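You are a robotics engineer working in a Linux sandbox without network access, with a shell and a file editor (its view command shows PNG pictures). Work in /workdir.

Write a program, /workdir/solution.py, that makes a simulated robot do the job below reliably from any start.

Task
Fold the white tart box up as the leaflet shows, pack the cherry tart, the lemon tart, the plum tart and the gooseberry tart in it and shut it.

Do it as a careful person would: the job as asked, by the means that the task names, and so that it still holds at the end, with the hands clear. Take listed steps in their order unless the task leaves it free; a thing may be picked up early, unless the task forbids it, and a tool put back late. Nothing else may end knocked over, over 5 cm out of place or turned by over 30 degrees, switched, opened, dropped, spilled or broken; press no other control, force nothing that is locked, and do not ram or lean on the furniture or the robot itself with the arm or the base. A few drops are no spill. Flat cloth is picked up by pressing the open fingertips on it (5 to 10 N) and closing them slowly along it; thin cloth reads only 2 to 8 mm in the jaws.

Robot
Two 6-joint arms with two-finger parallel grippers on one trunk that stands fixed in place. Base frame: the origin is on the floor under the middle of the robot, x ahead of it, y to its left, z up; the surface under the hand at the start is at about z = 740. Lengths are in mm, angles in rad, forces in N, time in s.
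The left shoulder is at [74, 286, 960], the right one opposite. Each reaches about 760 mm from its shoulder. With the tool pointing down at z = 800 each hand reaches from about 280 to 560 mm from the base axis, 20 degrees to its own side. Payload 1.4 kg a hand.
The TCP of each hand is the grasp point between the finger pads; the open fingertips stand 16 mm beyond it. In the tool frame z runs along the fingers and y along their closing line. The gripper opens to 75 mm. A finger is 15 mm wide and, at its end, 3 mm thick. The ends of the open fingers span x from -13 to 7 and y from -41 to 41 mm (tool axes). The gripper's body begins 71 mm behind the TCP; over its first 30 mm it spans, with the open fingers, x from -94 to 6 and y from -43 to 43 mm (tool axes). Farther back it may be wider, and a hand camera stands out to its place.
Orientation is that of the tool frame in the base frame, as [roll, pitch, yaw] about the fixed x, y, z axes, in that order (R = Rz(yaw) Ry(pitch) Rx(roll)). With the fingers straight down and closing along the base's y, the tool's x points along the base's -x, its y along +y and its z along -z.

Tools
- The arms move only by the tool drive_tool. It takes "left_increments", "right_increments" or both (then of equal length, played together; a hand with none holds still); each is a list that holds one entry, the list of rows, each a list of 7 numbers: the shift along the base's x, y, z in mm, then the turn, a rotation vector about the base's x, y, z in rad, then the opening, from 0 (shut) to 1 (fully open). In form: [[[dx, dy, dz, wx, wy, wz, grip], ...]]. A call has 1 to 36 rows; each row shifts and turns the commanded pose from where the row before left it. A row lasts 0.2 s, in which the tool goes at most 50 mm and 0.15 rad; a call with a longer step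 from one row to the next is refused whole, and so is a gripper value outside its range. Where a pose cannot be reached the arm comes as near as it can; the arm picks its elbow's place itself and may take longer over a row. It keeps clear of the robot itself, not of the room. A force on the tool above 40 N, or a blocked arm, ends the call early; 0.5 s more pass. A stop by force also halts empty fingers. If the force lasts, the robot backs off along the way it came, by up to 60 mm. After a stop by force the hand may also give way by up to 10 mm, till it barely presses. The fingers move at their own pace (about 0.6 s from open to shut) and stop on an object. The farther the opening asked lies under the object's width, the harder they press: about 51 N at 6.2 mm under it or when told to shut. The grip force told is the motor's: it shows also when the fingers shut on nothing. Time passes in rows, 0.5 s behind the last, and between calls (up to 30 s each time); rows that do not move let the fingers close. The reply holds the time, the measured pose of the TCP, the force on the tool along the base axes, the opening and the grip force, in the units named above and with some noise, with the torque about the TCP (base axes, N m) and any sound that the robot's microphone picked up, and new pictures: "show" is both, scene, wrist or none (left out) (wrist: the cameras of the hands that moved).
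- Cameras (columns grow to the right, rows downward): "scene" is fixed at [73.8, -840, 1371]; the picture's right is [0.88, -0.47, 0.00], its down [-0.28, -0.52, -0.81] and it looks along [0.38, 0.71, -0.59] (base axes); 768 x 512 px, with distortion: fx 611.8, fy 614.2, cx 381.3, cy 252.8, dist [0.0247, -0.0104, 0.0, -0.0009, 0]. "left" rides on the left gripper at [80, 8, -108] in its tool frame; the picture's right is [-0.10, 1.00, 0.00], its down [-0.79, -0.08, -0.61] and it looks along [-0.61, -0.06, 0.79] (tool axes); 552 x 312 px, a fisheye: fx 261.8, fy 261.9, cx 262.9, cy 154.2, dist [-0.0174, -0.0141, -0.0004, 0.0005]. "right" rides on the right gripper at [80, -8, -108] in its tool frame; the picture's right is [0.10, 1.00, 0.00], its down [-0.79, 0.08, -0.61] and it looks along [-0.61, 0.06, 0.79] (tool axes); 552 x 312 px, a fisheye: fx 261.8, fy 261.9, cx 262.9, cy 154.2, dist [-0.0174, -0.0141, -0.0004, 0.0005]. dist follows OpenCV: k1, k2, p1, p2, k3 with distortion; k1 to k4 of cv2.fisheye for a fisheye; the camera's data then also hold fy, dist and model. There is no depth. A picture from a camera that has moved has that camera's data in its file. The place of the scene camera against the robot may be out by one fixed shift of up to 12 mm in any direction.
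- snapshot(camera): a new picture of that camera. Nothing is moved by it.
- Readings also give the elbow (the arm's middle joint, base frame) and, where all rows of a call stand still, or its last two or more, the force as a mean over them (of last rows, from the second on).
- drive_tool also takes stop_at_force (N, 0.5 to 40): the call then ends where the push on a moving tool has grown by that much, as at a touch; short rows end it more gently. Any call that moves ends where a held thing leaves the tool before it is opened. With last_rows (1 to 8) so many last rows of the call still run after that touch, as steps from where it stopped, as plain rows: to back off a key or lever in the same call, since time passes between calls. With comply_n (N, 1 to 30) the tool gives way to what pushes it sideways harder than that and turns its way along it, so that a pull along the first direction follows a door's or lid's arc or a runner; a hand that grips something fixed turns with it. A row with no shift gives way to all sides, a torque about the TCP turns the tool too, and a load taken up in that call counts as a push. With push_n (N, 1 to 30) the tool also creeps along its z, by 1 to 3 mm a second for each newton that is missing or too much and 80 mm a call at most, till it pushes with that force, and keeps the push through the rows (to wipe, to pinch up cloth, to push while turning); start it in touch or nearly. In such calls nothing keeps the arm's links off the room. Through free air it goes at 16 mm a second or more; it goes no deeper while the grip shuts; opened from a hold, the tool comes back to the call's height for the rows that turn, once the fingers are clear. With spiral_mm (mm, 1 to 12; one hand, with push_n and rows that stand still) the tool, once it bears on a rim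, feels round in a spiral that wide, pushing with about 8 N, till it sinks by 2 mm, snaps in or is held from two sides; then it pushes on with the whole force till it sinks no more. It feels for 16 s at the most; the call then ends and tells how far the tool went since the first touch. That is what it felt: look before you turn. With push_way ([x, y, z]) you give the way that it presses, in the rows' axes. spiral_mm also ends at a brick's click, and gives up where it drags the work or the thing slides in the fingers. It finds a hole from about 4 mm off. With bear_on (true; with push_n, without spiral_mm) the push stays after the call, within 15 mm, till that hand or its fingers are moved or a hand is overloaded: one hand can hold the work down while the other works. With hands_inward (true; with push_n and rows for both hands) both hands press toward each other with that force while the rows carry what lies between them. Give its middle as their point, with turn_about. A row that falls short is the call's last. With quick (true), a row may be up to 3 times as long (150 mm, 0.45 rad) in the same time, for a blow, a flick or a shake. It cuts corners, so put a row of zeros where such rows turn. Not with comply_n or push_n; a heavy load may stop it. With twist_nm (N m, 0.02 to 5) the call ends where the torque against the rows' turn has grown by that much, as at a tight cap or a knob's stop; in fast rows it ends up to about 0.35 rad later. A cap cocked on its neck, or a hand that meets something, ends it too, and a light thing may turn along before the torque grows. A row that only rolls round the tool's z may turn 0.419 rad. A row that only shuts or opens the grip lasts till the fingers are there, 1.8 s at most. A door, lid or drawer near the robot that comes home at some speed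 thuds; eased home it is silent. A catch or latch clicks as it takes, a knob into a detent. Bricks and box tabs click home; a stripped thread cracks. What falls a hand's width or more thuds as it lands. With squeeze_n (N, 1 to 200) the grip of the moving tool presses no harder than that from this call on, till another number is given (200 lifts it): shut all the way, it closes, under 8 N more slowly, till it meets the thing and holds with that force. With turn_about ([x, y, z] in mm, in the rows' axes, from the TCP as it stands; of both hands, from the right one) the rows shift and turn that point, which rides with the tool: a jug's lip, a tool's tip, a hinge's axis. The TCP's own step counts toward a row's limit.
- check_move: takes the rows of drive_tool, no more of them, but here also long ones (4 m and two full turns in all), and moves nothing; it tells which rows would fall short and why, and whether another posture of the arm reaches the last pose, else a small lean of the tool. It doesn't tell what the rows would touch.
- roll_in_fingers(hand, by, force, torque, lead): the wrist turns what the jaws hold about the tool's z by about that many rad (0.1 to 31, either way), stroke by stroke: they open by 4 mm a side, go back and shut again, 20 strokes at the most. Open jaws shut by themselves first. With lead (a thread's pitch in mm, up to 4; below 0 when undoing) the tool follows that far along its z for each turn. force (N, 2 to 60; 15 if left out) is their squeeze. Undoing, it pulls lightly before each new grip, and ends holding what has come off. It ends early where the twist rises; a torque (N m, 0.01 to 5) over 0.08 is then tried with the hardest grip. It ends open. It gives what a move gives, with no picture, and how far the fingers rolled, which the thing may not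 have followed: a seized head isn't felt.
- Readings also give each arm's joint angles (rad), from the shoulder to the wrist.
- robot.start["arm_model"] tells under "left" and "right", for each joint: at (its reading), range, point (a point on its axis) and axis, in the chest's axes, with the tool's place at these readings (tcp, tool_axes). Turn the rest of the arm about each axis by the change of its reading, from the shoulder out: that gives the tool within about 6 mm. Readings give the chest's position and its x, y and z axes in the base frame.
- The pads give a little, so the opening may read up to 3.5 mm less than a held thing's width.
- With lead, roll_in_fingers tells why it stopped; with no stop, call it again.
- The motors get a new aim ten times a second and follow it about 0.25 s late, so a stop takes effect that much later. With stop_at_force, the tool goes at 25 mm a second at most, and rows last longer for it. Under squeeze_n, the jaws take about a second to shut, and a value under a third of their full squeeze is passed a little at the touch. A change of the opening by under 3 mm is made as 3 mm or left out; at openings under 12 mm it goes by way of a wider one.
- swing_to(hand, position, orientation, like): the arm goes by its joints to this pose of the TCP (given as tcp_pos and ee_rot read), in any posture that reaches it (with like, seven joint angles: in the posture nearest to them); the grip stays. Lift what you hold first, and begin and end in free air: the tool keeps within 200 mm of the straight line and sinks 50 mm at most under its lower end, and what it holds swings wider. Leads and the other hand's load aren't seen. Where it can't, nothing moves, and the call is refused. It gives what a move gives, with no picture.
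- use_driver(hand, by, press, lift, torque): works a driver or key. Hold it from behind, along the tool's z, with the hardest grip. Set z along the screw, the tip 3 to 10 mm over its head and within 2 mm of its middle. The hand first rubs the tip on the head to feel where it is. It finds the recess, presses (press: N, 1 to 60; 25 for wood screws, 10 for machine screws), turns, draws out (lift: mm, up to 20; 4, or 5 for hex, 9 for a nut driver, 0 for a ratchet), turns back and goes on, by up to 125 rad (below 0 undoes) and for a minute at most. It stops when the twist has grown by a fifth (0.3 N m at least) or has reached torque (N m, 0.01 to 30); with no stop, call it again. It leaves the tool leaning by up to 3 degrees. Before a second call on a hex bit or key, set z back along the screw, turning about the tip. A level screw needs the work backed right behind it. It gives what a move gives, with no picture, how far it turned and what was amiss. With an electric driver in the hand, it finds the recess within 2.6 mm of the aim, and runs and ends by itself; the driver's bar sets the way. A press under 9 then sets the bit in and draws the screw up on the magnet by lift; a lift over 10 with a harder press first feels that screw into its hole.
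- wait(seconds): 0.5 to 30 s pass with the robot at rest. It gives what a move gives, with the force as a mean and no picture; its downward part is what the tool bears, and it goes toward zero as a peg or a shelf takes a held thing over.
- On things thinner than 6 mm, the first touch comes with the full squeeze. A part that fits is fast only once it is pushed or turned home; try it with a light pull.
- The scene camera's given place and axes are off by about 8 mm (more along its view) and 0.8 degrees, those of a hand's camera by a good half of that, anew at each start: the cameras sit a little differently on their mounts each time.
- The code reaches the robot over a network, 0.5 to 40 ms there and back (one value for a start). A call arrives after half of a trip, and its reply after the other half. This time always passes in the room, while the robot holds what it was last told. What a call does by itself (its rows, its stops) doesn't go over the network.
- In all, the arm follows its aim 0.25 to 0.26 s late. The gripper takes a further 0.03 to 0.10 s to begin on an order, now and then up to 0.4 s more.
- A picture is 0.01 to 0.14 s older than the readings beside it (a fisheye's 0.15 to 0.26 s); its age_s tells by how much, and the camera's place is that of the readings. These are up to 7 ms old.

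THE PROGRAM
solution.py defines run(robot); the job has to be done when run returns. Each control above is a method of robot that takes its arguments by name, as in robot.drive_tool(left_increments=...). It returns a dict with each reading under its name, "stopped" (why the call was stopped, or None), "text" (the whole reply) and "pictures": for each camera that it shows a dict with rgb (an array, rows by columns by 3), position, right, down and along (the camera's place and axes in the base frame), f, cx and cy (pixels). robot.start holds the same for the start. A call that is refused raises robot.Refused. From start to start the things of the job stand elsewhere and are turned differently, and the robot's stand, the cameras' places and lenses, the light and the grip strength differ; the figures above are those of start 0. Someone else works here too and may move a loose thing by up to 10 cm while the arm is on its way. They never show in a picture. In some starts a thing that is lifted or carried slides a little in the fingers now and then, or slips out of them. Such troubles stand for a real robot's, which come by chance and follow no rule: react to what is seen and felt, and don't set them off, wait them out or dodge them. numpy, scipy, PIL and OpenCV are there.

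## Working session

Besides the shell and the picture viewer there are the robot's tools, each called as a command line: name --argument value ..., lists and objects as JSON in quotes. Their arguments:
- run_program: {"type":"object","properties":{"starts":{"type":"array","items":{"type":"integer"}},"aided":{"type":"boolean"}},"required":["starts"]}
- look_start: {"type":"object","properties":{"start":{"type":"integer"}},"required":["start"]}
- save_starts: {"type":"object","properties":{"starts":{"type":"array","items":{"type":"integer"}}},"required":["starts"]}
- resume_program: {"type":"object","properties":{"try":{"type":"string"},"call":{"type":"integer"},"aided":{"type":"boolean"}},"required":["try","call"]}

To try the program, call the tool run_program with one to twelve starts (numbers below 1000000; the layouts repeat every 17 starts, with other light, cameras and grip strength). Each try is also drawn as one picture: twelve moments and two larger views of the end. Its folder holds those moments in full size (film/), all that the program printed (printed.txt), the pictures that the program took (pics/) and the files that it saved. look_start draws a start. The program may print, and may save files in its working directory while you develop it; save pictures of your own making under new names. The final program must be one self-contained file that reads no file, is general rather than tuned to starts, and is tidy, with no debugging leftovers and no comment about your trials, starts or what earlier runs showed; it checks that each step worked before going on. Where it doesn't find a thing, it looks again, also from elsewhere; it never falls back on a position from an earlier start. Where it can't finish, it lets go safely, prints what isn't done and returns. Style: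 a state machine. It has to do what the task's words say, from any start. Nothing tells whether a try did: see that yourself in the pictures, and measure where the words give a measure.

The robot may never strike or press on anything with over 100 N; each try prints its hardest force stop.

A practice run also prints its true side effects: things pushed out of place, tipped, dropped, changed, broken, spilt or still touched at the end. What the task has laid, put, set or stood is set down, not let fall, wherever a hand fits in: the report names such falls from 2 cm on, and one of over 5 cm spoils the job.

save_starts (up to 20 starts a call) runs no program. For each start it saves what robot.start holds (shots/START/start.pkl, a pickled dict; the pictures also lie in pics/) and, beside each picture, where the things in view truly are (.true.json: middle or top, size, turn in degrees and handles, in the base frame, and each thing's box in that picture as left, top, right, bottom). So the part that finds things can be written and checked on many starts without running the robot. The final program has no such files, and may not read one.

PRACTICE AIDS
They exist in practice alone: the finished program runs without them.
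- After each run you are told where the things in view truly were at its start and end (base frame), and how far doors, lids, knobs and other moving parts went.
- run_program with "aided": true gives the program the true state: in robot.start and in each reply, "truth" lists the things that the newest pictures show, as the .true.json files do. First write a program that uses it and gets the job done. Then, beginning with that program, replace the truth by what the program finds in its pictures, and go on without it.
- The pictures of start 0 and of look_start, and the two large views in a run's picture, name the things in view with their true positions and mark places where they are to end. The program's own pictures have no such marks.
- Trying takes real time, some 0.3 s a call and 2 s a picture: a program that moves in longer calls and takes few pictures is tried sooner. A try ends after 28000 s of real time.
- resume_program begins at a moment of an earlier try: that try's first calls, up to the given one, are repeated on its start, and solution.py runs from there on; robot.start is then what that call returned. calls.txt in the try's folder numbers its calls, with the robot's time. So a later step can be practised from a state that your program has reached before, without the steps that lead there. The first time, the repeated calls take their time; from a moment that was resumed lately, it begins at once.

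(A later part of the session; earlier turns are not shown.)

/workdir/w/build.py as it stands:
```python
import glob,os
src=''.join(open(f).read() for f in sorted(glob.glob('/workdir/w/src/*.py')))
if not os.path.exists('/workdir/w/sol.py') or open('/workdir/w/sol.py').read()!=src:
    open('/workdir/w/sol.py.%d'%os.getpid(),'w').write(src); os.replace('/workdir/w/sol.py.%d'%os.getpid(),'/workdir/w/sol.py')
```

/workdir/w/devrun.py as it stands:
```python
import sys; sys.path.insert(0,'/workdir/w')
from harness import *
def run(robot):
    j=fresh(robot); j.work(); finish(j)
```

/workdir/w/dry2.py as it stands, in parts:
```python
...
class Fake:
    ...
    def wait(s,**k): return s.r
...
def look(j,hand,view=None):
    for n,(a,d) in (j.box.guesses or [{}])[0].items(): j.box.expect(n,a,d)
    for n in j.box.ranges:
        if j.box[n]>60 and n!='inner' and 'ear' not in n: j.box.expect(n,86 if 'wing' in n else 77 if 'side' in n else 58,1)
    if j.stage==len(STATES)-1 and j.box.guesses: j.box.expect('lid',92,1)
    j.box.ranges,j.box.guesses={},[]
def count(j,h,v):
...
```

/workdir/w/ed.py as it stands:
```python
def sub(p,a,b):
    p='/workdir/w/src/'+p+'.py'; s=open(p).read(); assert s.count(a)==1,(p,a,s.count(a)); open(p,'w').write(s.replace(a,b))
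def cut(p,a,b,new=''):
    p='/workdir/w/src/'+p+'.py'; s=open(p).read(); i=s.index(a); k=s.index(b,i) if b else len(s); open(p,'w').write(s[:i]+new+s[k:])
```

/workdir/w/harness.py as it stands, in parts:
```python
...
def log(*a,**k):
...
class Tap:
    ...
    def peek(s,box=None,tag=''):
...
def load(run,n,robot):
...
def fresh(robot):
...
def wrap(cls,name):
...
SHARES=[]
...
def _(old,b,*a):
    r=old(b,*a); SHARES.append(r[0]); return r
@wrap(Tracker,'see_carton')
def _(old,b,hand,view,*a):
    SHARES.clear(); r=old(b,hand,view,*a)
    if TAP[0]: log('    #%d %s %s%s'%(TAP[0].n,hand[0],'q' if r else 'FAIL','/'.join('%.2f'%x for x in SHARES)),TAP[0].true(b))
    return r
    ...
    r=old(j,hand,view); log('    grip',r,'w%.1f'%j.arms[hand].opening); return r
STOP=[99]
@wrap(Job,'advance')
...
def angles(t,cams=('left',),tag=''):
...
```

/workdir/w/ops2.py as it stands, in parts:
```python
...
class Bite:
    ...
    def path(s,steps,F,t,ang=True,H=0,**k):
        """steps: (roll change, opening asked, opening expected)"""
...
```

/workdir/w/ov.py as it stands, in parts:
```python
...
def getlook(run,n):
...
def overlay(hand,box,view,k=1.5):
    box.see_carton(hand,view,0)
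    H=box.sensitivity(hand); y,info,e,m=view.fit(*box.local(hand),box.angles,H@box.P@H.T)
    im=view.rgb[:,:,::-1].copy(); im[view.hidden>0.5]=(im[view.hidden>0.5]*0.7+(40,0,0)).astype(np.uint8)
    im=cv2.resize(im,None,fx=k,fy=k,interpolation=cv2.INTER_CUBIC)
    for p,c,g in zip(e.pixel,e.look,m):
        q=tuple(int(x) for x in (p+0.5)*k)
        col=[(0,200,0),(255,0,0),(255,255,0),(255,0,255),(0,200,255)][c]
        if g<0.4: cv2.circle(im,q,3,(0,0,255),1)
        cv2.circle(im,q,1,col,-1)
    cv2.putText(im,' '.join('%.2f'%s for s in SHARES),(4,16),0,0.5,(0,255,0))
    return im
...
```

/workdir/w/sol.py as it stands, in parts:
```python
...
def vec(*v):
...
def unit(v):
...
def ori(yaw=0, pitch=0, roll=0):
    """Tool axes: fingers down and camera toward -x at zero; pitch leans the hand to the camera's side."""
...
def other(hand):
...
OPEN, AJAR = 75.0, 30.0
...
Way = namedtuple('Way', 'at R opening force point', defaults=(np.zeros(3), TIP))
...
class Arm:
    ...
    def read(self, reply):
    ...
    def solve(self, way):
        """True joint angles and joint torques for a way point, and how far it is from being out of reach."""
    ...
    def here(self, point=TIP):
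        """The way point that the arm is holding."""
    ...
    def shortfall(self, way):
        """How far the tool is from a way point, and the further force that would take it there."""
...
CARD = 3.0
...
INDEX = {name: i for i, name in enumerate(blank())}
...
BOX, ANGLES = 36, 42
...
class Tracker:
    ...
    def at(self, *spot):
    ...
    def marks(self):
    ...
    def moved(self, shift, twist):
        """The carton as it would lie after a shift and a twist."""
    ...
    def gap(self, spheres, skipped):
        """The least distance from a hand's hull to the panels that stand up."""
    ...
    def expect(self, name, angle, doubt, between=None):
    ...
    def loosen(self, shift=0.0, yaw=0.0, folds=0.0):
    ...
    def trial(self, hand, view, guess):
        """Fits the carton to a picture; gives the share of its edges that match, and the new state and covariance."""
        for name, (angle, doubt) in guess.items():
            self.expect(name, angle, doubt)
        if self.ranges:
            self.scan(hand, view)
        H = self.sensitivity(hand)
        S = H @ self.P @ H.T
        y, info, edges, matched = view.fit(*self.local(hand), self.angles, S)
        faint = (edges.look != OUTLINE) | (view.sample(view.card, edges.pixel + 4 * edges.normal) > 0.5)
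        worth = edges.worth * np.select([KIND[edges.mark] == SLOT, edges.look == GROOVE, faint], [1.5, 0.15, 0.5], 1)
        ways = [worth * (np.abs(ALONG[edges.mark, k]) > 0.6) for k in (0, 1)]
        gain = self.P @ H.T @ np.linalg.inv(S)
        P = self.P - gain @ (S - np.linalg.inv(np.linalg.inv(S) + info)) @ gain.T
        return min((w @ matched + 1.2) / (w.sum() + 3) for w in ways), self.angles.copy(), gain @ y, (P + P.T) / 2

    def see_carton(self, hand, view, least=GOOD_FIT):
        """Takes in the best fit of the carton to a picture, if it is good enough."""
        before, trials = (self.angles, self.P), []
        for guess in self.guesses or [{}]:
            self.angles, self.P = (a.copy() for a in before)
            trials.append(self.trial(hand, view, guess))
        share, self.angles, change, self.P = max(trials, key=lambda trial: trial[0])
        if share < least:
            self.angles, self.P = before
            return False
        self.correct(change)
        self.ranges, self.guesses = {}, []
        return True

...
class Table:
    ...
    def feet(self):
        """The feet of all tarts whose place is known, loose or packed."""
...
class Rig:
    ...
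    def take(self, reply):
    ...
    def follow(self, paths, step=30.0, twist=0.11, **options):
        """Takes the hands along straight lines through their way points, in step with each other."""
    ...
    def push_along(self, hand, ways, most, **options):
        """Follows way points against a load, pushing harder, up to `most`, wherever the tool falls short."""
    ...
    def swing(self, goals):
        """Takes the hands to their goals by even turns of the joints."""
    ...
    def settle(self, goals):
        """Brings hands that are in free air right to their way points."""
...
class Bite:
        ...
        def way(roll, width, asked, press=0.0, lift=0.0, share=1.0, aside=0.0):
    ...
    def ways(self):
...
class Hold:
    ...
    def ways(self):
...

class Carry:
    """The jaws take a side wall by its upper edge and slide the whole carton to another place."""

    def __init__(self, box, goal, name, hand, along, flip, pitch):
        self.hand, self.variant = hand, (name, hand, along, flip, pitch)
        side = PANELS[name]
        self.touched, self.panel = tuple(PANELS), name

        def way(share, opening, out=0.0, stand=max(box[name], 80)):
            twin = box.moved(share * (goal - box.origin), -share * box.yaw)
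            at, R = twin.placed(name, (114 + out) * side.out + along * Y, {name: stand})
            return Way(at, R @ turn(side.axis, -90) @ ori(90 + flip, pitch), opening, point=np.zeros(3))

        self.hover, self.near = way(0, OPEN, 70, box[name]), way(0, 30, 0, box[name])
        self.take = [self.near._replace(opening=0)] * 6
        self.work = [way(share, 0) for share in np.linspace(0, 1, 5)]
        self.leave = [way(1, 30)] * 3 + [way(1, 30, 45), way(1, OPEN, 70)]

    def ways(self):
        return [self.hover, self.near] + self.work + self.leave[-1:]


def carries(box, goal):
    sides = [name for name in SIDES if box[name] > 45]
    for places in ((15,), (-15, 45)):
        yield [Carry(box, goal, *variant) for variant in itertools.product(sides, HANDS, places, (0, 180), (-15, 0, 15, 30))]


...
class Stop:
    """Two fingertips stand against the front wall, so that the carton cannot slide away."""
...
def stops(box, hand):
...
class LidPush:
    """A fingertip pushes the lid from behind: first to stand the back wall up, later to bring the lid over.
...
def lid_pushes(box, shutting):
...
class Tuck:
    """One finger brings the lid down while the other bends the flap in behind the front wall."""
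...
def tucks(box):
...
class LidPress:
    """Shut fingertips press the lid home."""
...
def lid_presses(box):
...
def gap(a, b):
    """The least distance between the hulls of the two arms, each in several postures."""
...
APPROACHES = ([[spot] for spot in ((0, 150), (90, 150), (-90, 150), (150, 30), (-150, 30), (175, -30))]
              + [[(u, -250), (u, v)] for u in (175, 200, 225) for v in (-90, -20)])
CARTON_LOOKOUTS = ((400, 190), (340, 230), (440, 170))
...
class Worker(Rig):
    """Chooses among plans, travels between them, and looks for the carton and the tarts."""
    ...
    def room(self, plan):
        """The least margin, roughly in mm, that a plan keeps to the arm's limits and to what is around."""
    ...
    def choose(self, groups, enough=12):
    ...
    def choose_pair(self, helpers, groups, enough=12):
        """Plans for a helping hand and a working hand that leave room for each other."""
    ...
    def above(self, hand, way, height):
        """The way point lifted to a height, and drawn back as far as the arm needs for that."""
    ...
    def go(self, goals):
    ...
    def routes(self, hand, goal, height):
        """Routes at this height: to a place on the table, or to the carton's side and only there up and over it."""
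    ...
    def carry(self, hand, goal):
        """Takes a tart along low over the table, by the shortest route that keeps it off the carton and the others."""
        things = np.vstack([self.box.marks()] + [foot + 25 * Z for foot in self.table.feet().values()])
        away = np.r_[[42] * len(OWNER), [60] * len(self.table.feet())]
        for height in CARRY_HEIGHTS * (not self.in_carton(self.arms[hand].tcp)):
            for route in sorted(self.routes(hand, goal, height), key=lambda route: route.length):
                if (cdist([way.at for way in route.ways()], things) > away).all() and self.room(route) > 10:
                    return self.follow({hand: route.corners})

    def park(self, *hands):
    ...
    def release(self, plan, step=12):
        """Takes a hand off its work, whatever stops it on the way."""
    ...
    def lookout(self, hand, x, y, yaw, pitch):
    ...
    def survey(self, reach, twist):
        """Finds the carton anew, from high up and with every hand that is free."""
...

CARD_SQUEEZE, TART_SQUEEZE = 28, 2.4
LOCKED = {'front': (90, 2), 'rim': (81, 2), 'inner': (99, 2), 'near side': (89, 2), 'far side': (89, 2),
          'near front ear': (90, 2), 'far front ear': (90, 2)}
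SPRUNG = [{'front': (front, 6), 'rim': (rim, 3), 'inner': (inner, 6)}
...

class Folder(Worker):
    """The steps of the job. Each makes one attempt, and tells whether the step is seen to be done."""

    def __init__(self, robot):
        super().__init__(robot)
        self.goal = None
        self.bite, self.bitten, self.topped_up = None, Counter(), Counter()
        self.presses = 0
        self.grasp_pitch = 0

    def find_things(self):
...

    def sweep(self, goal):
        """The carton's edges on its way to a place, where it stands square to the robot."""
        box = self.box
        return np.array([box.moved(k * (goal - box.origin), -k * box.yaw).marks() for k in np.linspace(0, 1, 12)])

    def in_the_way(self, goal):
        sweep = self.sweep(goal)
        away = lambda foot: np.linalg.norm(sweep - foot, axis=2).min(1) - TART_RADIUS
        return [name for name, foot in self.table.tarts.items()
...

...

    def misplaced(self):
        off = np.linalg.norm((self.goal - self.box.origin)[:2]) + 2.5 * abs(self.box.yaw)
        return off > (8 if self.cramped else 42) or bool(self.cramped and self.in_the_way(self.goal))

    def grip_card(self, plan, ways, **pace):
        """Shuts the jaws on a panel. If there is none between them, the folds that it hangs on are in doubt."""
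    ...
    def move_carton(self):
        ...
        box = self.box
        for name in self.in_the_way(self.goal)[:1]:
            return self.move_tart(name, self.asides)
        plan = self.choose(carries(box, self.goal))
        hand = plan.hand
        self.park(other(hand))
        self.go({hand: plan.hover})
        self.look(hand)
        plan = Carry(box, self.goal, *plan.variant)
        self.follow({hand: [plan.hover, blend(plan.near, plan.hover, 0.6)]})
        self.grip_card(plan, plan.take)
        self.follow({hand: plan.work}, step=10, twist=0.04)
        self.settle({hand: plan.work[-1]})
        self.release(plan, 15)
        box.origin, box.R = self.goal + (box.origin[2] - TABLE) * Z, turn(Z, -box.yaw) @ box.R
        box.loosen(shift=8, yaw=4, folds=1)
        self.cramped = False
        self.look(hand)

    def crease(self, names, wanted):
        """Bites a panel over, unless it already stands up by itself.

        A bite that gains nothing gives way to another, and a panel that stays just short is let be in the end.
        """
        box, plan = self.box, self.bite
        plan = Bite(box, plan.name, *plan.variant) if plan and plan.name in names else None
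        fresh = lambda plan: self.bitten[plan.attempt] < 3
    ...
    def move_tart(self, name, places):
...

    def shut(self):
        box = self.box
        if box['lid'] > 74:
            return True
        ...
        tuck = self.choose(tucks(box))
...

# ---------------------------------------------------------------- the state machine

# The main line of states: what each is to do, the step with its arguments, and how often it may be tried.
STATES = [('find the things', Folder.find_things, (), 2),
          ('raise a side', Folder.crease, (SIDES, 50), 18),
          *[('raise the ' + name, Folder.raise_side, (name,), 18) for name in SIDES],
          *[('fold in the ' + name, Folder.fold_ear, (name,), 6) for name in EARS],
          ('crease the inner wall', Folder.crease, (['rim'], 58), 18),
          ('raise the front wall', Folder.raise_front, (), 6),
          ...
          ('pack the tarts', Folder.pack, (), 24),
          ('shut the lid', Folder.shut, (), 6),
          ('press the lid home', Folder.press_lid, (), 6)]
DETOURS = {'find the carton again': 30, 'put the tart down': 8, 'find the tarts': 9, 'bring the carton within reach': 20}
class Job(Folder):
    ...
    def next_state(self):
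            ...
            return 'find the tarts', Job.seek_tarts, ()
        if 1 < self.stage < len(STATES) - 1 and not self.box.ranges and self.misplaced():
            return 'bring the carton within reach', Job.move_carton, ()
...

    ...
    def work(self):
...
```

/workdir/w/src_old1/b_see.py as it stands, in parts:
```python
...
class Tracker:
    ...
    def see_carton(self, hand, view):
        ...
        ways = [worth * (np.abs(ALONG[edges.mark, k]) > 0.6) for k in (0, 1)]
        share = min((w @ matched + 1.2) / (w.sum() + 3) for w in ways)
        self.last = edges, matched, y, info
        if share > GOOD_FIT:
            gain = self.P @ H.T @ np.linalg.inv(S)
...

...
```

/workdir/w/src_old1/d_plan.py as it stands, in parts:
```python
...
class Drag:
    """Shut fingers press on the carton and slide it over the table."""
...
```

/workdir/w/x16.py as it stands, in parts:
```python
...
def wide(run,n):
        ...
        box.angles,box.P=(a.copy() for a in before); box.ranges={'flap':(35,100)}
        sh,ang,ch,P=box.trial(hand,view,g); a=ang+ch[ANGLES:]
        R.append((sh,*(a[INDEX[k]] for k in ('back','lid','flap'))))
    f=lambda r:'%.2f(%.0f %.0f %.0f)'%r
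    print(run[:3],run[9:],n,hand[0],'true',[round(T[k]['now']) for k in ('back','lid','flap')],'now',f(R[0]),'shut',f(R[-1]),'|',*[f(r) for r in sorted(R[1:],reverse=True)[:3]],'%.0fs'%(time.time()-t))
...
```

```bash
cd /workdir/w; python - <<'E'
from ed import *
sub('b_see',"""        \"\"\"Fits the carton to a picture; gives the share of its edges that match, and the new state and covariance.\"\"\"""",
"""        \"\"\"Fits the carton to a picture.

        Gives the share of its edges that match, by how much they outweigh the rest, and the new state and covariance.
        \"\"\"""")
sub('b_see',"""        return min((w @ matched + 1.2) / (w.sum() + 3) for w in ways), self.angles.copy(), gain @ y, (P + P.T) / 2
""","""        share = min((w @ matched + 1.2) / (w.sum() + 3) for w in ways)
        return share, worth @ (matched - 0.45), self.angles.copy(), gain @ y, (P + P.T) / 2
""")
sub('b_see',"share, self.angles, change, self.P = max(trials, key=lambda trial: trial[0])","share, _, self.angles, change, self.P = max(trials, key=lambda trial: trial[1])")
E
sed -i 's/sh,ang,ch,P=box.trial(hand,view,g)/_,sh,ang,ch,P=box.trial(hand,view,g)/; s/%.2f(%.0f/%.0f(%.0f/' x16.py
cat > x17.py <<'E'
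"""looks that had several guesses: which one does each rule pick"""
from harness import *
from ov import getlook
import re
for d in sorted(glob.glob('/workdir/runs/%s*'%sys.argv[1])):
    run=d.split('/')[-1]; o=[]
    for n in sorted({int(m[1]) for m in re.finditer(r'#(\d+) [lr] (?:q|FAIL)[\d.]+/',open(d+'/log.txt').read())}):
        hand,box,view,T,fr=getlook(run,n); before=box.angles,box.P; R=[]
        if not box.guesses: continue
        for g in box.guesses:
            box.angles,box.P=(a.copy() for a in before); sh,su,ang,ch,P=box.trial(hand,view,g); a=ang+ch[ANGLES:]
            R.append((sh,su,max(abs(a[INDEX[k]]-T[k]['now']) for k in g if k in T)))
        a,b=max(R),max(R,key=lambda r:r[1]); second=max([r[1] for r in R if r[2]>b[2]+12] or [-99]); s2=max([r[0] for r in R if r[2]>a[2]+12] or [-1])
        o.append('%s:%.0f/%.0f%s'%(list(g)[0][:2],a[2],b[2],'(%+.2f/%+.0f)'%(a[0]-s2,b[1]-second) if second>-99 else ''))
    print(run[:3],run[9:],*o)
E
export OMP_NUM_THREADS=1 OPENBLAS_NUM_THREADS=1
(python x16.py 093s28:747 093s28:748 093s28:792 093s28:834 093s29:653 093s29:654 093s24:807 093s24:808 093s31:812 093s31:813 093s31:901 093s31:902 093s31:906 093s31:907; python x17.py 093) > o1.txt &  python x17.py 092 > o2.txt; wait; cat o1.txt o2.txt
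```

```text
093 28 747 l true [43, 12, 41] now 44(43 12 41) shut 38(92 87 76) | 46(32 27 35) 45(36 21 38) 45(39 17 40) 4s
093 28 748 r true [43, 12, 41] now 51(42 13 41) shut 23(90 87 45) | 52(41 15 40) 51(42 13 41) 51(42 14 40) 4s
093 28 792 l true [50, 31, 81] now 4(39 9 74) shut 3(88 87 35) | 33(48 31 78) 29(46 19 66) 26(27 46 44) 4s
093 28 834 l true [50, 44, 81] now 28(51 40 45) shut 33(90 91 75) | 33(90 91 75) 30(44 50 78) 29(36 55 82) 4s
093 29 653 l true [24, 4, 44] now 43(24 2 38) shut 38(90 89 75) | 43(19 10 55) 43(23 4 35) 43(23 5 35) 4s
093 29 654 r true [24, 4, 44] now 62(24 5 43) shut 16(86 90 41) | 62(23 6 43) 24(27 32 36) 22(43 10 92) 3s
093 24 807 l true [43, 12, 45] now 53(41 12 38) shut 36(92 88 75) | 56(36 20 35) 56(38 17 38) 55(33 25 35) 3s
093 24 808 r true [43, 12, 45] now 49(42 13 44) shut 29(90 86 47) | 49(42 14 43) 49(41 15 44) 49(42 14 44) 3s
093 31 812 l true [44, 14, 49] now 44(43 14 45) shut 39(91 88 76) | 46(41 18 46) 46(34 27 38) 44(30 33 35) 3s
093 31 813 r true [44, 14, 49] now 35(45 13 49) shut 21(90 88 44) | 36(45 13 49) 36(44 14 50) 35(40 18 47) 3s
093 31 901 l true [19, 40, 88] now 30(40 37 90) shut 41(90 89 74) | 47(20 36 88) 46(24 28 92) 43(30 18 95) 4s
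093 31 902 r true [19, 40, 88] now -14(54 28 47) shut 12(87 87 42) | 39(21 39 100) 31(33 24 99) 12(87 87 42) 3s
093 31 906 l true [19, 40, 88] now 27(52 38 75) shut 43(90 89 73) | 48(20 37 88) 46(16 43 85) 46(24 28 91) 4s
093 31 907 r true [19, 40, 88] now 3(61 39 32) shut 17(89 89 35) | 38(22 37 89) 36(34 21 97) 22(12 66 82) 4s
093 20 fr:6/6 ba:4/2 ba:1/1(+0.48/+33) ba:2/2
093 21
093 22 fr:4/7(+0.12/+17) fr:13/13(+0.13/+14)
093 24 fr:6/8 ba:0/3 ba:1/1(+0.56/+36) ba:5/2
093 27 fr:4/4 ba:5/5 ba:1/1(+0.44/+30) ba:9/9
093 28 fr:2/2 ba:4/4 ba:7/7(+0.51/+37) ba:47/3(+1.73/+3)
093 29 fr:5/5(+0.38/+35) ba:1/1
093 31 fr:3/3 ba:2/2 ba:36/55
093 34 fr:3/3(+0.24/+20) ba:5/5 ba:1/1(+0.53/+32) ba:4/9
093 44 fr:4/2(+0.23/+19) ba:4/5 ba:1/1(+0.50/+35) ba:4/2
093 45
093 53 fr:5/7(+0.39/+35) ba:6/4 ba:1/1(+0.43/+34) ba:2/9
092 18 fr:3/6(+0.35/+33) ba:1/7 ba:1/1(+0.54/+35) ba:4/9
092 21 fr:10/10(+0.40/+35) ba:1/1
092 26 fr:3/3(+0.24/+20) ba:4/1 ba:1/1(+0.56/+41) ba:2/9
092 28 fr:8/8(+0.36/+35)
092 31 fr:3/3(+0.38/+36) ba:1/1
092 37 fr:6/6 ba:3/3 ba:0/0(+0.44/+23) ba:4/4
092 39 fr:3/5 ba:6/4 ba:1/1(+0.53/+34) ba:3/3
092 41 fr:4/7 ba:2/2 ba:1/1(+0.54/+34) ba:4/4
092 44 fr:2/2 ba:7/2
092 46 fr:4/4 ba:5/5 ba:1/1(+0.52/+36) ba:1/1
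092 48 fr:7/7 ba:0/4 ba:0/0(+0.46/+32) ba:2/9
092 50 fr:5/5 ba:5/4 ba:1/1(+0.47/+28) ba:1/1
```

```bash
cd /workdir/w; python - <<'E'
from ed import *
sub('b_see',"""        \"\"\"Fits the carton to a picture.

        Gives the share of its edges that match, by how much they outweigh the rest, and the new state and covariance.
        \"\"\"""","""        \"\"\"Fits the carton to a picture.

        Gives the share of its edges that match, a merit that also counts how many do, and the new state and covariance.
        \"\"\"""")
sub('b_see',"return share, worth @ (matched - 0.45), self","return share, share + worth @ (matched - 0.45) / 150, self")
cut('f_steps',"    def shut(self):","""

# ---------------------------------------------------------------- the state machine""",'''    def lid_down(self):
        return self.box['back'] + self.box['lid'] > 160

    def shut(self):
        """Sees from behind how the lid stands; tucks it in if it is open, and else presses it home."""
        box = self.box
        box.guesses = [{}] + LID_POSES
        self.park('left')
        self.go({'right': self.lookout('right', *box.at(20, -250, 0)[:2], -10, 0)})
        self.look('right')
        self.park('right')
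        return self.press_lid() if self.lid_down() else self.tuck_lid()

    def tuck_lid(self):
        box = self.box
        stop, push = self.choose_pair(lambda hand: stops(box, hand), lid_pushes(box, True))
        tuck = self.choose(tucks(box))
        self.go({stop.hand: stop.hover})
        self.look(stop.hand)
        stop, push, tuck = Stop(box, *stop.variant), LidPush(box, True, *push.variant), Tuck(box, *tuck.variant)
        self.follow({stop.hand: [stop.hover, stop.near]})
        self.settle({stop.hand: stop.press})
        self.go({push.hand: push.hover})
        going = (self.follow({push.hand: [push.near] + push.work[:4]}, step=12)
                 and self.push_along(push.hand, push.work[4:] + [push.home], 7))
        self.release(stop, 20)
        if going:
            self.swing({tuck.hand: tuck.hover._replace(at=tuck.hover.at + 50 * box.R @ Y)})
            self.follow({tuck.hand: [tuck.hover]})
            self.settle({tuck.hand: tuck.near})
            backing = lambda way: push.home._replace(force=box.R @ Y * max(0, -way.force @ box.R @ Y - 1))
            all(self.follow({tuck.hand: [way], push.hand: [backing(way)]}, step=6) for way in tuck.work)
        self.release(push, 15)
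        if going:
            self.release(tuck)
        self.follow({h: [self.above(h, arm.here(), 230)] for h, arm in self.arms.items()})
        box.loosen(shift=6, yaw=2, folds=1)
        self.presses = 0

    def press_lid(self):
        box = self.box
        plan = self.choose(lid_presses(box))
        self.go({plan.hand: plan.hover})
        box.guesses = [{'back': (88, 1.5), 'lid': (lid, 3), 'flap': (180 - lid, 3)} for lid in (84, 89, 94)]
        self.look(plan.hand)
        if self.presses and box['back'] + box['lid'] > 179 - 2 * self.presses:
            return True
        plan = LidPress(box, *plan.variant)
        self.follow({plan.hand: [plan.hover, plan.near]})
        self.push_along(plan.hand, plan.work, 12)
        self.robot.wait(seconds=25)
        self.release(plan)
        box.loosen(shift=2, yaw=1)
        self.presses += 1
''')
sub('f_steps',"""          ('shut the lid', Folder.shut, (), 6),
          ('press the lid home', Folder.press_lid, (), 6)]""","""          ('shut the lid', Folder.shut, (), 14)]""")
sub('f_steps',"if 1 < self.stage < len(STATES) - 1 and not self.box.ranges and self.misplaced():","if self.stage > 1 and not (self.box.ranges or self.lid_down()) and self.misplaced():")
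sub('f_steps',"""

class Folder(Worker):""","""LID_POSES = [{'back': (87, 2), 'lid': (85, 4), 'flap': (93, 3)}] + [
    {'back': (back, 7), 'lid': (lid, 7), 'flap': (flap, 8)}
    for back in (28, 44, 60, 75) for lid in (14, 30, 46, 62) for flap in (50, 78)]


class Folder(Worker):""")
E
python - <<'E'
import re
s=open('/workdir/w/dry2.py').read()
s=s.replace("    if j.stage==len(STATES)-1 and j.box.guesses: j.box.expect('lid',92,1)\n","    if j.stage==len(STATES)-1 and j.tries['shut the lid']>1: j.box.expect('lid',92,1); j.box.expect('back',88,1); j.box.expect('flap',90,1)\n")
open('/workdir/w/dry2.py','w').write(s)
s=open('/workdir/w/harness.py').read()
s=s.replace("STOP=[99]","""@wrap(Worker,'carry')
def _(old,j,hand,goal):
    f=j.follow; seen=[]
    j.follow=lambda p,**k:(seen.append(p),f(p,**k))[1]
    try: r=old(j,hand,goal)
    finally: del j.follow
    log('    carry',*(['(%.0f %.0f %.0f)'%tuple((w.at-j.box.origin)@j.box.R) for w in seen[0][hand][1:-1]] if seen else ['NO ROUTE'])); return r
STOP=[99]""")
s=s.replace("SHARES.append(r[0])","SHARES.append(r[:2])").replace("'/'.join('%.2f'%x for x in SHARES)","'/'.join('%.2f'%x[0] for x in (SHARES if len(SHARES)<8 else [max(SHARES,key=lambda x:x[1]),SHARES[0],SHARES[1]]))")
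open('/workdir/w/harness.py','w').write(s)
E
sed -i "s/'%.2f'%s for s in SHARES/'%.2f'%s[0] for s in SHARES[:8]/" ov.py
export OMP_NUM_THREADS=1 OPENBLAS_NUM_THREADS=1; python -c "import harness"; python dry2.py 0 1 2 3 4 5 6 7 8 > o1.txt 2>&1 & sleep 2; python dry2.py 9 10 11 12 13 14 15 16 > o2.txt 2>&1; wait; cat o1.txt o2.txt | grep -E "!call|NO PLAN|UPSET|Stopped|Error|dry done|NO ROUTE|\(left,90" | cut -c1-150 | tr '\n' ';' | sed 's/   */ /g'; grep -h carry o1.txt | head -24 | tr '\n' ';'
```

```text
 room 27 (left,90,-35,0) (right,20);0 dry done 658 calls 4850 rows 13 s; room 27 (left,90,-25,0) (right,20);1 dry done 663 calls 4790 rows 16 s; room 27 (left,90,-25,0) (right,20);2 dry done 684 calls 4866 rows 19 s; room 27 (left,90,-25,0) (right,20);3 dry done 666 calls 4827 rows 14 s; room 27 (left,90,-25,0) (right,20);4 dry done 716 calls 5115 rows 19 s; room 27 (left,90,-25,0) (right,20);5 dry done 681 calls 4961 rows 16 s; carry NO ROUTE; carry NO ROUTE; room 27 (left,90,-25,0) (right,20);6 dry done 670 calls 4814 rows 19 s; room 27 (left,90,-25,0) (right,20);7 dry done 669 calls 4842 rows 14 s; carry NO ROUTE; carry NO ROUTE; room 27 (left,90,-25,0) (right,20);8 dry done 691 calls 4938 rows 20 s; room 27 (left,90,-25,0) (right,20);9 dry done 669 calls 4831 rows 13 s; room 27 (left,90,-35,0) (right,20);10 dry done 685 calls 5078 rows 16 s; room 27 (left,90,-25,0) (right,20);11 dry done 653 calls 4864 rows 15 s; room 27 (left,90,-25,0) (right,20);12 dry done 684 calls 4976 rows 20 s; room 27 (left,90,-25,0) (right,20);13 dry done 644 calls 4714 rows 15 s; room 27 (left,90,-25,0) (right,20);14 dry done 670 calls 4834 rows 16 s; carry NO ROUTE; carry NO ROUTE; room 27 (left,90,-25,0) (right,20);15 dry done 643 calls 4710 rows 17 s; room 27 (left,90,-25,0) (right,20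);16 dry done 669 calls 4888 rows 15 s;    carry (62 -510 48) (175 -250 48) (175 -90 48) (175 -90 118);    carry (9 325 48) (0 150 48) (0 150 118);    carry (-58 -425 48) (175 -250 48) (175 -90 48) (175 -90 118);    carry (-103 259 48) (-90 150 48) (-90 150 116);    carry (132 209 48) (218 249 48);    carry (283 266 48) (90 150 48) (90 150 111);    carry (153 -523 48) (175 -250 48) (175 -90 48) (166 -94 116);    carry (54 292 48) (0 150 48) (0 150 118);    carry (16 -407 85) (215 -251 85) (225 -20 85) (216 -25 116);    carry (11 -404 48) (47 -549 48);    carry (-101 -439 48) (-65 -580 48);    carry (126 480 48) (-90 150 48) (-90 150 118);    carry (138 389 48) (90 150 48) (90 150 118);    carry (120 -395 48) (175 -250 48) (166 -94 48) (166 -94 118);    carry (12 -437 85) (225 -250 85) (216 -25 85) (207 -29 116);    carry (186 -227 48) (280 -253 48);    carry (132 -377 48) (190 -251 48) (182 -98 48) (182 -98 118);    carry (104 348 48) (90 150 48) (90 150 118);    carry (-5 -465 48) (175 -250 48) (157 -98 48) (157 -98 118);    carry (-54 269 48) (-0 150 48) (-0 150 116);    carry (-33 -422 48) (72 -546 48);    carry (-75 -512 48) (-19 -617 48);    carry (321 374 48) (192 457 48);    carry (192 457 48) (90 150 48) (90 150 116);
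```

```bash
cd /workdir/w; python - <<'E'
from ed import *
sub('f_steps',"        self.presses = 0\n        self.grasp_pitch","        self.presses = self.lid_presses = 0\n        self.grasp_pitch")
sub('f_steps',"folds=1)\n        self.presses = 0","folds=1)\n        self.lid_presses = 0")
sub('f_steps',"if self.presses and box['back'] + box['lid'] > 179 - 2 * self.presses:","if self.lid_presses and box['back'] + box['lid'] > 179 - 2 * self.lid_presses:")
sub('f_steps',"yaw=1)\n        self.presses += 1","yaw=1)\n        self.lid_presses += 1")
E
grep -h -B1 "NO ROUTE" o1.txt o2.txt | cut -c1-150; cat > t1.py <<'E'
from dry2 import *
@wrap(Worker,'carry')
def _(old,j,hand,goal):
    r=old(j,hand,goal)
    return r
_c=Worker.carry
def c(j,hand,goal):
    things = np.vstack([j.box.marks()] + [foot + 25 * Z for foot in j.table.feet().values()])
    away = np.r_[[42] * len(OWNER), [60] * len(j.table.feet())]
    for h in CARRY_HEIGHTS:
        R=[(round((cdist([w.at for w in r.ways()],things)-away).min()),round(j.room(r)),round((cdist([r.corners[0].at],things)-away).min()),round(j.arms[hand].solve(r.corners[0])[2])) for r in j.routes(hand,goal,h)]
        if max(min(a+10,b) for a,b,_,_ in R)<=10: print('   ??',h,sorted(R,key=lambda x:-min(x[0]+10,x[1]))[:3],j.arms[hand].tcp.round())
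    return _c(j,hand,goal)
Worker.carry=c
for n in sys.argv[1:]:
    j=fresh(Fake(int(n))); j.work()
E
export OMP_NUM_THREADS=1 OPENBLAS_NUM_THREADS=1; (python t1.py 6 15 | grep "??" ) & python t1.py 8 | grep "??"; wait
```

```text
    room 20 (gooseberry,right,-15,5,75) (gooseberry,right,150,5,64)
    carry NO ROUTE
--
    room 19 (plum,right,-32,18,75) (plum,right,45,18,64)
    carry NO ROUTE
--
    room 20 (gooseberry,right,-18,5,75) (gooseberry,right,150,5,64)
    carry NO ROUTE
--
    room 19 (plum,right,-48,18,75) (plum,right,45,18,64)
    carry NO ROUTE
--
    room 20 (plum,right,-2,5,75) (plum,right,-45,5,64)
    carry NO ROUTE
--
    room 16 (gooseberry,right,-23,5,75) (gooseberry,right,135,5,64)
    carry NO ROUTE
   ?? 48 [(17, 3, 56, 52), (38, 3, 56, 52), (22, 0, 56, 52)] [ 434. -420.  791.]
   ?? 85 [(13, 8, 56, 52), (9, 8, 56, 52), (37, 8, 56, 52)] [ 434. -420.  791.]
   ?? 48 [(34, 3, 205, 52), (36, -1, 205, 52), (27, -2, 205, 52)] [ 321. -408.  788.]
   ?? 85 [(33, 8, 205, 52), (35, 1, 205, 52), (31, 0, 205, 52)] [ 321. -408.  788.]
   ?? 48 [(9, 3, 58, 52), (37, 3, 58, 52), (17, 0, 58, 52)] [ 433. -400.  791.]
   ?? 85 [(9, 8, 58, 52), (13, 8, 58, 52), (36, 8, 58, 52)] [ 433. -400.  791.]
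   ?? 48 [(27, 3, 278, 52), (33, 3, 278, 52), (34, 3, 278, 52)] [ 361. -494.  790.]
   ?? 85 [(33, 8, 278, 52), (33, 5, 278, 52), (27, 3, 278, 52)] [ 361. -494.  790.]
   ?? 48 [(32, 4, 150, 52), (10, 3, 150, 52), (33, 3, 150, 52)] [ 515. -315.  792.]
   ?? 85 [(32, 8, 150, 52), (31, 7, 150, 52), (15, 7, 150, 52)] [ 515. -315.  792.]
   ?? 48 [(16, 3, 219, 52), (38, 3, 219, 52), (37, 0, 219, 52)] [ 324. -413.  789.]
   ?? 85 [(9, 7, 219, 52), (36, 7, 219, 52), (37, 6, 219, 52)] [ 324. -413.  789.]
```

```bash
cd /workdir/w; python - <<'E'
from ed import *
sub('e_job',"for u in (175, 200, 225) for v in (-90, -20)])","for u in (150, 175, 200, 225) for v in (-90, -20)])")
sub('e_job',"""                if (cdist([way.at for way in route.ways()], things) > away).all() and self.room(route) > 10:
""","""                if ((cdist([way.at for way in route.ways()], things) > away).all() and self.room(route) > 5
                        and self.box.gap(route.hulls, ()) > 12):
""")
E
export OMP_NUM_THREADS=1 OPENBLAS_NUM_THREADS=1; python -c "import harness"; python dry2.py 6 15 0 > o1.txt 2>&1 & sleep 1; python dry2.py 8 13 3 > o2.txt 2>&1; wait; cat o1.txt o2.txt | grep -E "!call|NO PLAN|UPSET|Stopped|Error|dry done|carry" | cut -c1-150 | tr '\n' ';' | sed 's/   */ /g'; sed -n 9,32p ../runs/093_start21/log.txt | cut -c1-120; head -8 ../runs/093_start21/log.txt | tail -2 | cut -c1-200
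cat > /workdir/solution.py <<'E'
import sys; sys.path.insert(0,'/workdir/w')
from harness import *
def run(robot):
    j=load('093_start21',51,robot); box=j.box; t=j.robot
    for hand,spot,force,move in (('left',(0,0),10,(-40,-30,0)),('left',(0,0),15,(-40,-30,8)),('left',(0,0),6,(-30,-30,0))):
        arm=j.arms[hand]
        def way(twin,lift,press=0): return Way(twin.at(*spot,CARD+lift),twin.R@ori(-10,5),OPEN,-press*Z,vec(7,0,16))
        j.park(other(hand)); j.go({hand:way(box,75)}); j.look(hand)
        j.settle({hand:way(box,10)})
        j.follow({hand:[way(box,0,4),way(box,0,force)]},step=6); t.peek(box,'down')
        goal=box.moved(vec(move[0],move[1],0),move[2])
        j.follow({hand:[way(goal,0,force)]*2},step=6,twist=0.03); t.peek(box,'dragged'); log('   short',arm.shortfall(way(goal,0,force))[0],t.r.get('left_force'),'goal',goal.origin,goal.yaw)
        j.follow({hand:[way(goal,0),way(goal,10),way(goal,75)]},step=10)
        box.origin,box.R=goal.origin,goal.R; box.loosen(shift=12,yaw=5)
        try: j.look(hand)
        except Upset: log('upset'); j.survey(140,28)
E
```

```text
 carry (-22 -401 48) (71 -529 48); carry (113 309 48) (0 150 48) (0 150 118); carry (64 -405 85) (175 -250 85) (166 -94 85) (157 -98 118); carry (-7 -497 85) (175 -250 85) (166 -25 85) (158 -30 116); carry (-19 301 48) (0 150 48) (0 150 116);6 dry done 670 calls 4817 rows 20 s; carry (146 -336 85) (175 -250 85) (166 -94 85) (157 -99 118); carry (52 369 48) (-0 150 48) (-0 150 118); carry (-36 381 48) (-0 150 48) (-0 150 116); carry (-45 -431 85) (175 -250 85) (166 -94 85) (157 -99 118);15 dry done 642 calls 4709 rows 18 s; carry (62 -510 48) (175 -250 48) (175 -90 48) (175 -90 118); carry (9 325 48) (0 150 48) (0 150 118); carry (-58 -425 48) (175 -250 48) (175 -90 48) (175 -90 118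); carry (-103 259 48) (-90 150 48) (-90 150 116);0 dry done 658 calls 4850 rows 15 s; carry (32 257 48) (-2 326 48); carry (201 -259 48) (264 -303 48); carry (138 253 48) (90 150 48) (90 150 118); carry (54 -425 85) (175 -250 85) (175 -90 85) (166 -94 118); carry NO ROUTE; carry (-153 281 48) (-90 150 48) (-90 150 117);8 dry done 691 calls 4940 rows 20 s; carry (132 349 48) (90 150 48) (90 150 118); carry (33 -398 48) (175 -250 48) (175 -20 48) (166 -25 118); carry (-58 -498 48) (175 -250 48) (166 -94 48) (166 -94 118); carry (-52 241 48) (-90 150 48) (-90 150 116);13 dry done 644 calls 4714 rows 14 s; carry (186 -227 48) (280 -253 48); carry (132 -377 48) (190 -251 48) (182 -98 48) (182 -98 118); carry (104 348 48) (90 150 48) (90 150 118); carry (-5 -465 48) (175 -250 48) (157 -98 48) (157 -98 118); carry (-54 269 48) (-0 150 48) (-0 150 116);3 dry done 666 calls 4827 rows 14 s;#51 t74 raise a side
    goal [380.   5. 740.] edge 278.0 in way ['plum', 'gooseberry']
    room 20 near side(left,30,0,5,38)
    #55 l q0.77 (512 154 y-10) d(+9 -9 -0.8)
#63 t99 raise a side
    room 28 near side(left,0,180,20,22)
    #67 l q0.62 (511 154 y-10) d(+8 -8 -0.7) NS=11/10
#75 t122 raise a side
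    #77 l q0.62 (511 154 y-10) d(+9 -8 -0.7) NS=17/18
#85 t136 raise a side
    #87 l q0.65 (511 154 y-10) d(+9 -8 -0.6)
#95 t151 raise a side
    #97 l q0.61 (511 154 y-10) d(+9 -8 -0.6) NS=23/23
#105 t166 raise a side
    #107 l q0.61 (512 154 y-10) d(+8 -8 -0.6) NS=24/27
#114 t181 raise a side
    #116 l q0.59 (512 154 y-10) d(+8 -8 -0.5)
#124 t196 raise a side
    #126 l q0.60 (512 154 y-10) d(+8 -8 -0.5)
#134 t211 raise a side
    #136 l q0.60 (512 154 y-10) d(+8 -8 -0.4) NS=28/29
#142 t224 raise a side
    room 28 near side(left,-30,180,20,22)
    #144 l q0.62 (513 154 y-10) d(+8 -8 -0.4)
    #28 l q0.80 (512 154 y-10) d(+9 -9 -0.8)
    #51 find_tarts  c(395 472)d(+11 -4) p(408 -265)d(+2 -9) g(348 -345)d(-2 -8) l(710 370)d(+9 -9)
```

resume_program --try "093_start21" --call 51 --aided true

```text
start 21: the program ran to its end; ended at 139 s after 48 calls; force stops 0; side effects: none; picture: runs/094_start21/film.png
truly, at the start (base frame, mm): white tart box middle [512.0, 156.0, 741.0], turned 170.0 degrees; cherry tart middle [384.0, 476.0, 750.0], turned -158.0 degrees; white tart box inside top [512.0, 154.0, 743.0], turned 170.0 degrees; lemon tart middle [701.0, 379.0, 750.0], turned 97.0 degrees; plum tart middle [406.0, -256.0, 750.0], turned 76.0 degrees; gooseberry tart middle [349.0, -337.0, 750.0], turned -92.0 degrees; white tart box right lid wing middle [378.0, -46.0, 741.0], turned to 0.0 degrees (shut 90.0, open 0.0); white tart box right side middle [407.0, 175.0, 741.0], turned to -0.0 degrees (shut 90.0, open 0.0); white tart box right front ear middle [427.0, 285.0, 741.0], turned to -0.0 degrees (shut 90.0, open 0.0); white tart box lid flap middle [456.0, -161.0, 741.0], turned to 0.0 degrees (shut 90.0, open 0.0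); white tart box lid middle [474.0, -60.0, 741.0], turned to 0.0 degrees (shut 90.0, open 0.0); white tart box right back ear middle [388.0, 65.0, 741.0], turned to 0.0 degrees (shut 90.0, open 0.0); white tart box front wall middle [532.0, 266.0, 741.0], turned to -0.0 degrees (shut 90.0, open 0.0); white tart box back wall middle [493.0, 45.0, 741.0], turned to -0.0 degrees (shut 90.0, open 0.0); white tart box wall top middle [537.0, 295.0, 741.0], turned to -0.0 degrees (shut 90.0, open 0.0); white tart box inner wall middle [542.0, 323.0, 741.0], turned to -0.0 degrees (shut 90.0, open 0.0)
truly, at the end (base frame, mm): white tart box middle [474.0, 104.0, 741.0], turned 171.0 degrees; cherry tart middle [384.0, 476.0, 750.0], turned -158.0 degrees; white tart box inside top [474.0, 102.0, 743.0], turned 171.0 degrees; lemon tart middle [701.0, 379.0, 750.0], turned 97.0 degrees; plum tart middle [406.0, -256.0, 750.0], turned 76.0 degrees; gooseberry tart middle [349.0, -337.0, 750.0], turned -92.0 degrees; white tart box back wall middle [457.0, -7.0, 741.0], turned to 0.0 degrees (shut 90.0, open 0.0); white tart box left side middle [580.0, 88.0, 742.0], turned to 0.0 degrees (shut 90.0, open 0.0); white tart box right side middle [368.0, 120.0, 742.0], turned to 0.0 degrees (shut 90.0, open 0.0); white tart box front wall middle [491.0, 215.0, 742.0], turned to 0.0 degrees (shut 90.0, open 0.0); white tart box left back ear middle [563.0, -23.0, 742.0], turned to 0.0 degrees (shut 90.0, open 0.0); white tart box right back ear middle [352.0, 10.0, 742.0], turned to 0.0 degrees (shut 90.0, open 0.0); white tart box wall top middle [496.0, 243.0, 742.0], turned to 0.0 degrees (shut 90.0, open 0.0); white tart box left front ear middle [597.0, 199.0, 742.0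], turned to 0.0 degrees (shut 90.0, open 0.0); white tart box right front ear middle [386.0, 231.0, 742.0], turned to 0.0 degrees (shut 90.0, open 0.0); white tart box inner wall middle [500.0, 272.0, 742.0], turned to -0.0 degrees (shut 90.0, open 0.0)
truly, parts that move: white tart box right lid wing turns from 90 (shut) to 0 (open) degrees: 0 at the start, 0 to 0 on the way, 0 at the end; white tart box right side turns from 90 (shut) to 0 (open) degrees: -0 at the start, -0 to -0 on the way, 0 at the end; white tart box right front ear turns from 90 (shut) to 0 (open) degrees: -0 at the start, -0 to -0 on the way, 0 at the end; white tart box lid flap turns from 90 (shut) to 0 (open) degrees: 0 at the start, 0 to 0 on the way, 0 at the end; white tart box lid turns from 90 (shut) to 0 (open) degrees: 0 at the start, 0 to 0 on the way, 0 at the end; white tart box right back ear turns from 90 (shut) to 0 (open) degrees: 0 at the start, 0 to 0 on the way, 0 at the end; white tart box front wall turns from 90 (shut) to 0 (open) degrees: -0 at the start, -0 to -0 on the way, 0 at the end; white tart box back wall turns from 90 (shut) to 0 (open) degrees: -0 at the start, -0 to -0 on the way, 0 at the end
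```

```bash
cd /workdir/w; cat ../runs/094_start21/log.txt | cut -c1-200; python x11.py 094s21 52 99 | grep " l" | awk 'NR>3' | cut -c1-90 | head -40
```

```text
    #55 l q0.80 (512 154 y-10) d(+14 -15 -1.5)
    #61 down (512 154 y-10) d(+14 -15 -1.5)
    #63 dragged (506 143 y-10) d(+20 -4 -1.5)
   short [-25.3 -18.2  -3.3] None goal [486.1 109.4 740. ] -11.480035498507238
    #65 l q0.81 (499 136 y-9) d(+11 -15 -1.8)
    #67 l q0.82 (499 136 y-9) d(+11 -14 -1.6)
    #73 down (499 136 y-9) d(+11 -14 -1.6)
    #75 dragged (498 134 y-9) d(+12 -12 -1.6)
   short [-32.  -25.7  -6.9] None goal [469.4  92.6 740. ] -2.627977917732886
    #77 l q0.84 (489 121 y-9) d(+9 -11 -1.6)
upset
    #82 l q0.82 (489 121 y-9) d(+15 -12 -1.3)
    #82 r q0.87 (489 121 y-9) d(+13 -13 -1.4)
    #89 l q0.83 (489 121 y-9) d(+17 -16 -1.6)
    #95 down (489 121 y-9) d(+17 -16 -1.6)
    #97 dragged (476 103 y-9) d(+30 +2 -1.6)
   short [-12.4  -8.6   5.8] None goal [476.  75. 740.] -10.556996738872376
    #99 l q0.79 (474 102 y-9) d(+8 -15 -1.1)
56 l3 512,155,765 w75 F-3,0,0  
57 l1 530,152,777 w75 F0,0,0  
58 l1 528,152,777 w75 F1,-0,0  
59 l1 522,153,774 w75 F2,-0,-1  
60 l5 516,156,760 w75 F-1,2,14  
62 l10 503,143,762 w74 F3,3,12 506,145 y-10   
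64 l12 475,130,829 w75 F0,1,-1 499,138 y-9   
66 l2 501,137,840 w75 F-0,-0,1  
68 l3 496,141,765 w75 F1,-1,0  
69 l1 499,142,767 w75 F-2,1,0  
70 l1 502,140,768 w75 F1,-1,0  
71 l1 503,141,768 w75 F-2,0,-0  
72 l7 502,142,760 w75 F-1,1,16  
74 l10 490,137,763 w74 F3,6,16 498,136 y-9   
76 l14 467,116,831 w75 F-0,1,-1 489,123 y-9   
78 l2 467,115,868 w75 F-1,0,-1 r2 287,-392,975 w75 F0,-0,1  
79 l22 387,253,959 w75 F2,-1,0 r22 390,-128,955 w75 F-2,-2,0  
80 l2 387,253,959 w75 F1,0,0 r2 390,-127,955 w75 F-2,0,-0  
83 l1 387,253,959 w75 F-0,-0,0 r1 390,-127,955 w75 F-1,-1,-1  
84 l22 272,400,975 w75 F0,0,0 r22 287,-388,974 w75 F1,-0,1  
85 l2 271,400,975 w75 F0,-0,0 r2 287,-388,974 w75 F1,1,0  
86 l1 271,400,975 w75 F1,-0,1  
87 l33 496,127,866 w75 F-1,-1,1  
88 l3 505,124,849 w75 F-2,1,-0  
90 l2 506,120,781 w75 F1,-0,0  
91 l1 505,121,778 w75 F-2,1,0  
92 l1 508,118,781 w75 F1,-1,-1  
93 l1 510,120,781 w75 F2,-1,-1  
94 l3 506,122,761 w75 F0,0,8  
96 l9 488,99,762 w75 F2,0,4 476,105 y-9   
98 l11 478,94,838 w75 F1,0,-1 474,104 y-9   
```

```bash
cd /workdir/w; python - <<'E'
from ed import *
sub('d_plan',"""class Carry:""",'''class Drag(Hold):
    """Shut fingers press lightly on the flat blank and slide it along."""
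    touched = tuple(PANELS)

    def __init__(self, box, shift, *variant):
        super().__init__(box, *variant)
        down = self.take[-1]
        pull = 0.4 * np.linalg.norm(down.force) * unit(shift)
        self.work = [down._replace(at=down.at + k * shift, force=down.force + pull) for k in np.linspace(0, 1, 7)[1:]]
        self.leave = [way._replace(at=way.at + shift) for way in self.leave]

    def ways(self):
        return super().ways() + self.work[1::2] + self.leave[-1:]


def drags(box, shift):
    for v in (-50, 0, 50, -150):
        yield [Drag(box, shift, hand, v, yaw, pitch, 0, 7)
               for hand, yaw, pitch in itertools.product(HANDS, (-35, 0, 35), (5, 20, 35))]


class Carry:''')
sub('d_plan',"""def carries(box, goal):
    sides = [name for name in SIDES if box[name] > 45]
    for places in ((15,), (-15, 45)):
        yield [Carry(box, goal, *variant) for variant in itertools.product(sides, HANDS, places, (0, 180), (-15, 0, 15, 30))]
""","""def handles(box):
    return [name for name in SIDES if box[name] > 45]


def carries(box, goal):
    for places in ((15,), (-15, 45)):
        yield [Carry(box, goal, *variant)
               for variant in itertools.product(handles(box), HANDS, places, (0, 180), (-15, 0, 15, 30))]
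""")
sub('f_steps',"CARD_SQUEEZE, TART_SQUEEZE = 28, 2.4\n","CARD_SQUEEZE, TART_SQUEEZE = 28, 2.4\nDRAG_SHARE = 0.6\n")
cut('f_steps',"    def sweep(self, goal):","    def in_the_way(",'''    def needs_drag(self, goal):
        """The blank is still flat, and lies too far off for a side to be raised."""
        origin = self.box.origin
        return (not handles(self.box) and np.linalg.norm((goal - origin)[:2]) > 45
                and (origin[0] > 495 or self.cramped or self.bitten.total() > 8))

    def sweep(self, goal):
        """The carton's edges on its way to a place, where it stands square to the robot. A drag does not turn it."""
        box, unturned = self.box, DRAG_SHARE * self.needs_drag(goal)
        return np.array([box.moved(k * (goal - box.origin), -np.interp(k, (unturned, 1), (0, box.yaw))).marks()
                         for k in np.linspace(0, 1, 12)])

''')
sub('f_steps',"""    def misplaced(self):
""","""    def misplaced(self):
        if not handles(self.box):
            return self.needs_drag(self.goal)
""")
sub('f_steps',"""        box = self.box
        for name in self.in_the_way(self.goal)[:1]:
            return self.move_tart(name, self.asides)
        plan = self.choose(carries(box, self.goal))
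""","""        for name in self.in_the_way(self.goal)[:1]:
            return self.move_tart(name, self.asides)
        return self.carry_carton() if handles(self.box) else self.drag_blank()

    def drag_blank(self):
        box = self.box
        shift = DRAG_SHARE * (self.goal - box.origin) * (1, 1, 0)
        plan = self.choose(drags(box, shift))
        hand = plan.hand
        self.park(other(hand))
        self.go({hand: plan.hover._replace(opening=OPEN)})
        self.look(hand)
        plan = Drag(box, shift, *plan.variant)
        self.grip_card(plan, plan.take, step=6)
        self.push_along(hand, plan.work, 11)
        box.origin = box.origin + shift - self.arms[hand].shortfall(plan.work[-1])[0] * (1, 1, 0)
        self.release(plan)
        box.loosen(shift=10, yaw=4)
        self.cramped = False
        self.look(hand)

    def carry_carton(self):
        box = self.box
        plan = self.choose(carries(box, self.goal))
""")
sub('f_steps',"if self.stage > 1 and not (self.box.ranges","if self.stage and not (self.box.ranges")
E
export OMP_NUM_THREADS=1 OPENBLAS_NUM_THREADS=1; python -c "import harness"; python dry2.py 4 > o1.txt 2>&1 & sleep 1; python dry2.py 12 > o2.txt 2>&1; wait; cat o1.txt o2.txt | grep -E "!call|NO PLAN|UPSET|Stopped|Error|dry done|NO ROUTE"; head -24 o1.txt | cut -c1-110;  head -22 o2.txt | cut -c1-110; cp devrun.py ../solution.py
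```

```text
    carry NO ROUTE
4 dry done 720 calls 5081 rows 22 s
12 dry done 714 calls 5051 rows 20 s
#0 t0 find the things
#39 t0 bring the carton within reach
    goal [380.   5. 740.] edge 176.0 in way ['plum', 'gooseberry']
    room 40 (plum,right,7,5,75) (plum,right,-13,5,75)
    carry (-33 -422 48) (72 -546 48)
#58 t0 bring the carton within reach
    goal [380.   5. 740.] edge 176.0 in way ['gooseberry']
    room 40 (gooseberry,right,-7,5,75) (gooseberry,right,-25,5,75)
    carry (-75 -512 48) (-19 -617 48)
#74 t0 bring the carton within reach
    goal [380.   5. 740.] edge 176.0 in way []
    room 40 (left,-50,-35,5,0,7)
#91 t0 raise a side
    goal [380.   5. 740.] edge 176.0 in way []
    room 23 near side(left,60,180,5,38)
#99 t0 raise a side
    room 24 near side(right,-60,0,20,38)
#110 t0 raise a side
#117 t0 raise a side
#118 t0 bring the carton within reach
    room 40 (near side,left,15,180,-15)
#130 t0 raise the far side
    room 19 far side(left,60,180,5,38)
#138 t0 raise the far side
#0 t0 find the things
#39 t0 bring the carton within reach
    goal [380.   5. 740.] edge 176.0 in way ['cherry', 'plum', 'gooseberry']
    room 40 (cherry,left,2,5,75) (cherry,left,18,5,75)
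    carry (-119 206 48) (-16 281 48)
#58 t0 bring the carton within reach
    goal [380.   5. 740.] edge 176.0 in way ['plum', 'gooseberry']
    room 40 (plum,right,13,5,75) (plum,right,-13,5,75)
    carry (-182 -322 48) (-222 -512 48)
#77 t0 bring the carton within reach
    goal [380.   5. 740.] edge 176.0 in way ['gooseberry']
    room 40 (gooseberry,right,6,18,75) (gooseberry,right,-4,18,75)
    carry (-61 -405 48) (-100 -493 48)
#93 t0 bring the carton within reach
    goal [380.   5. 740.] edge 176.0 in way []
    room 40 (left,-50,35,20,0,7)
#110 t0 raise a side
    goal [380.   5. 740.] edge 176.0 in way []
    room 25 near side(left,60,180,5,38)
#118 t0 raise a side
#124 t0 raise a side
#131 t0 raise a side
```

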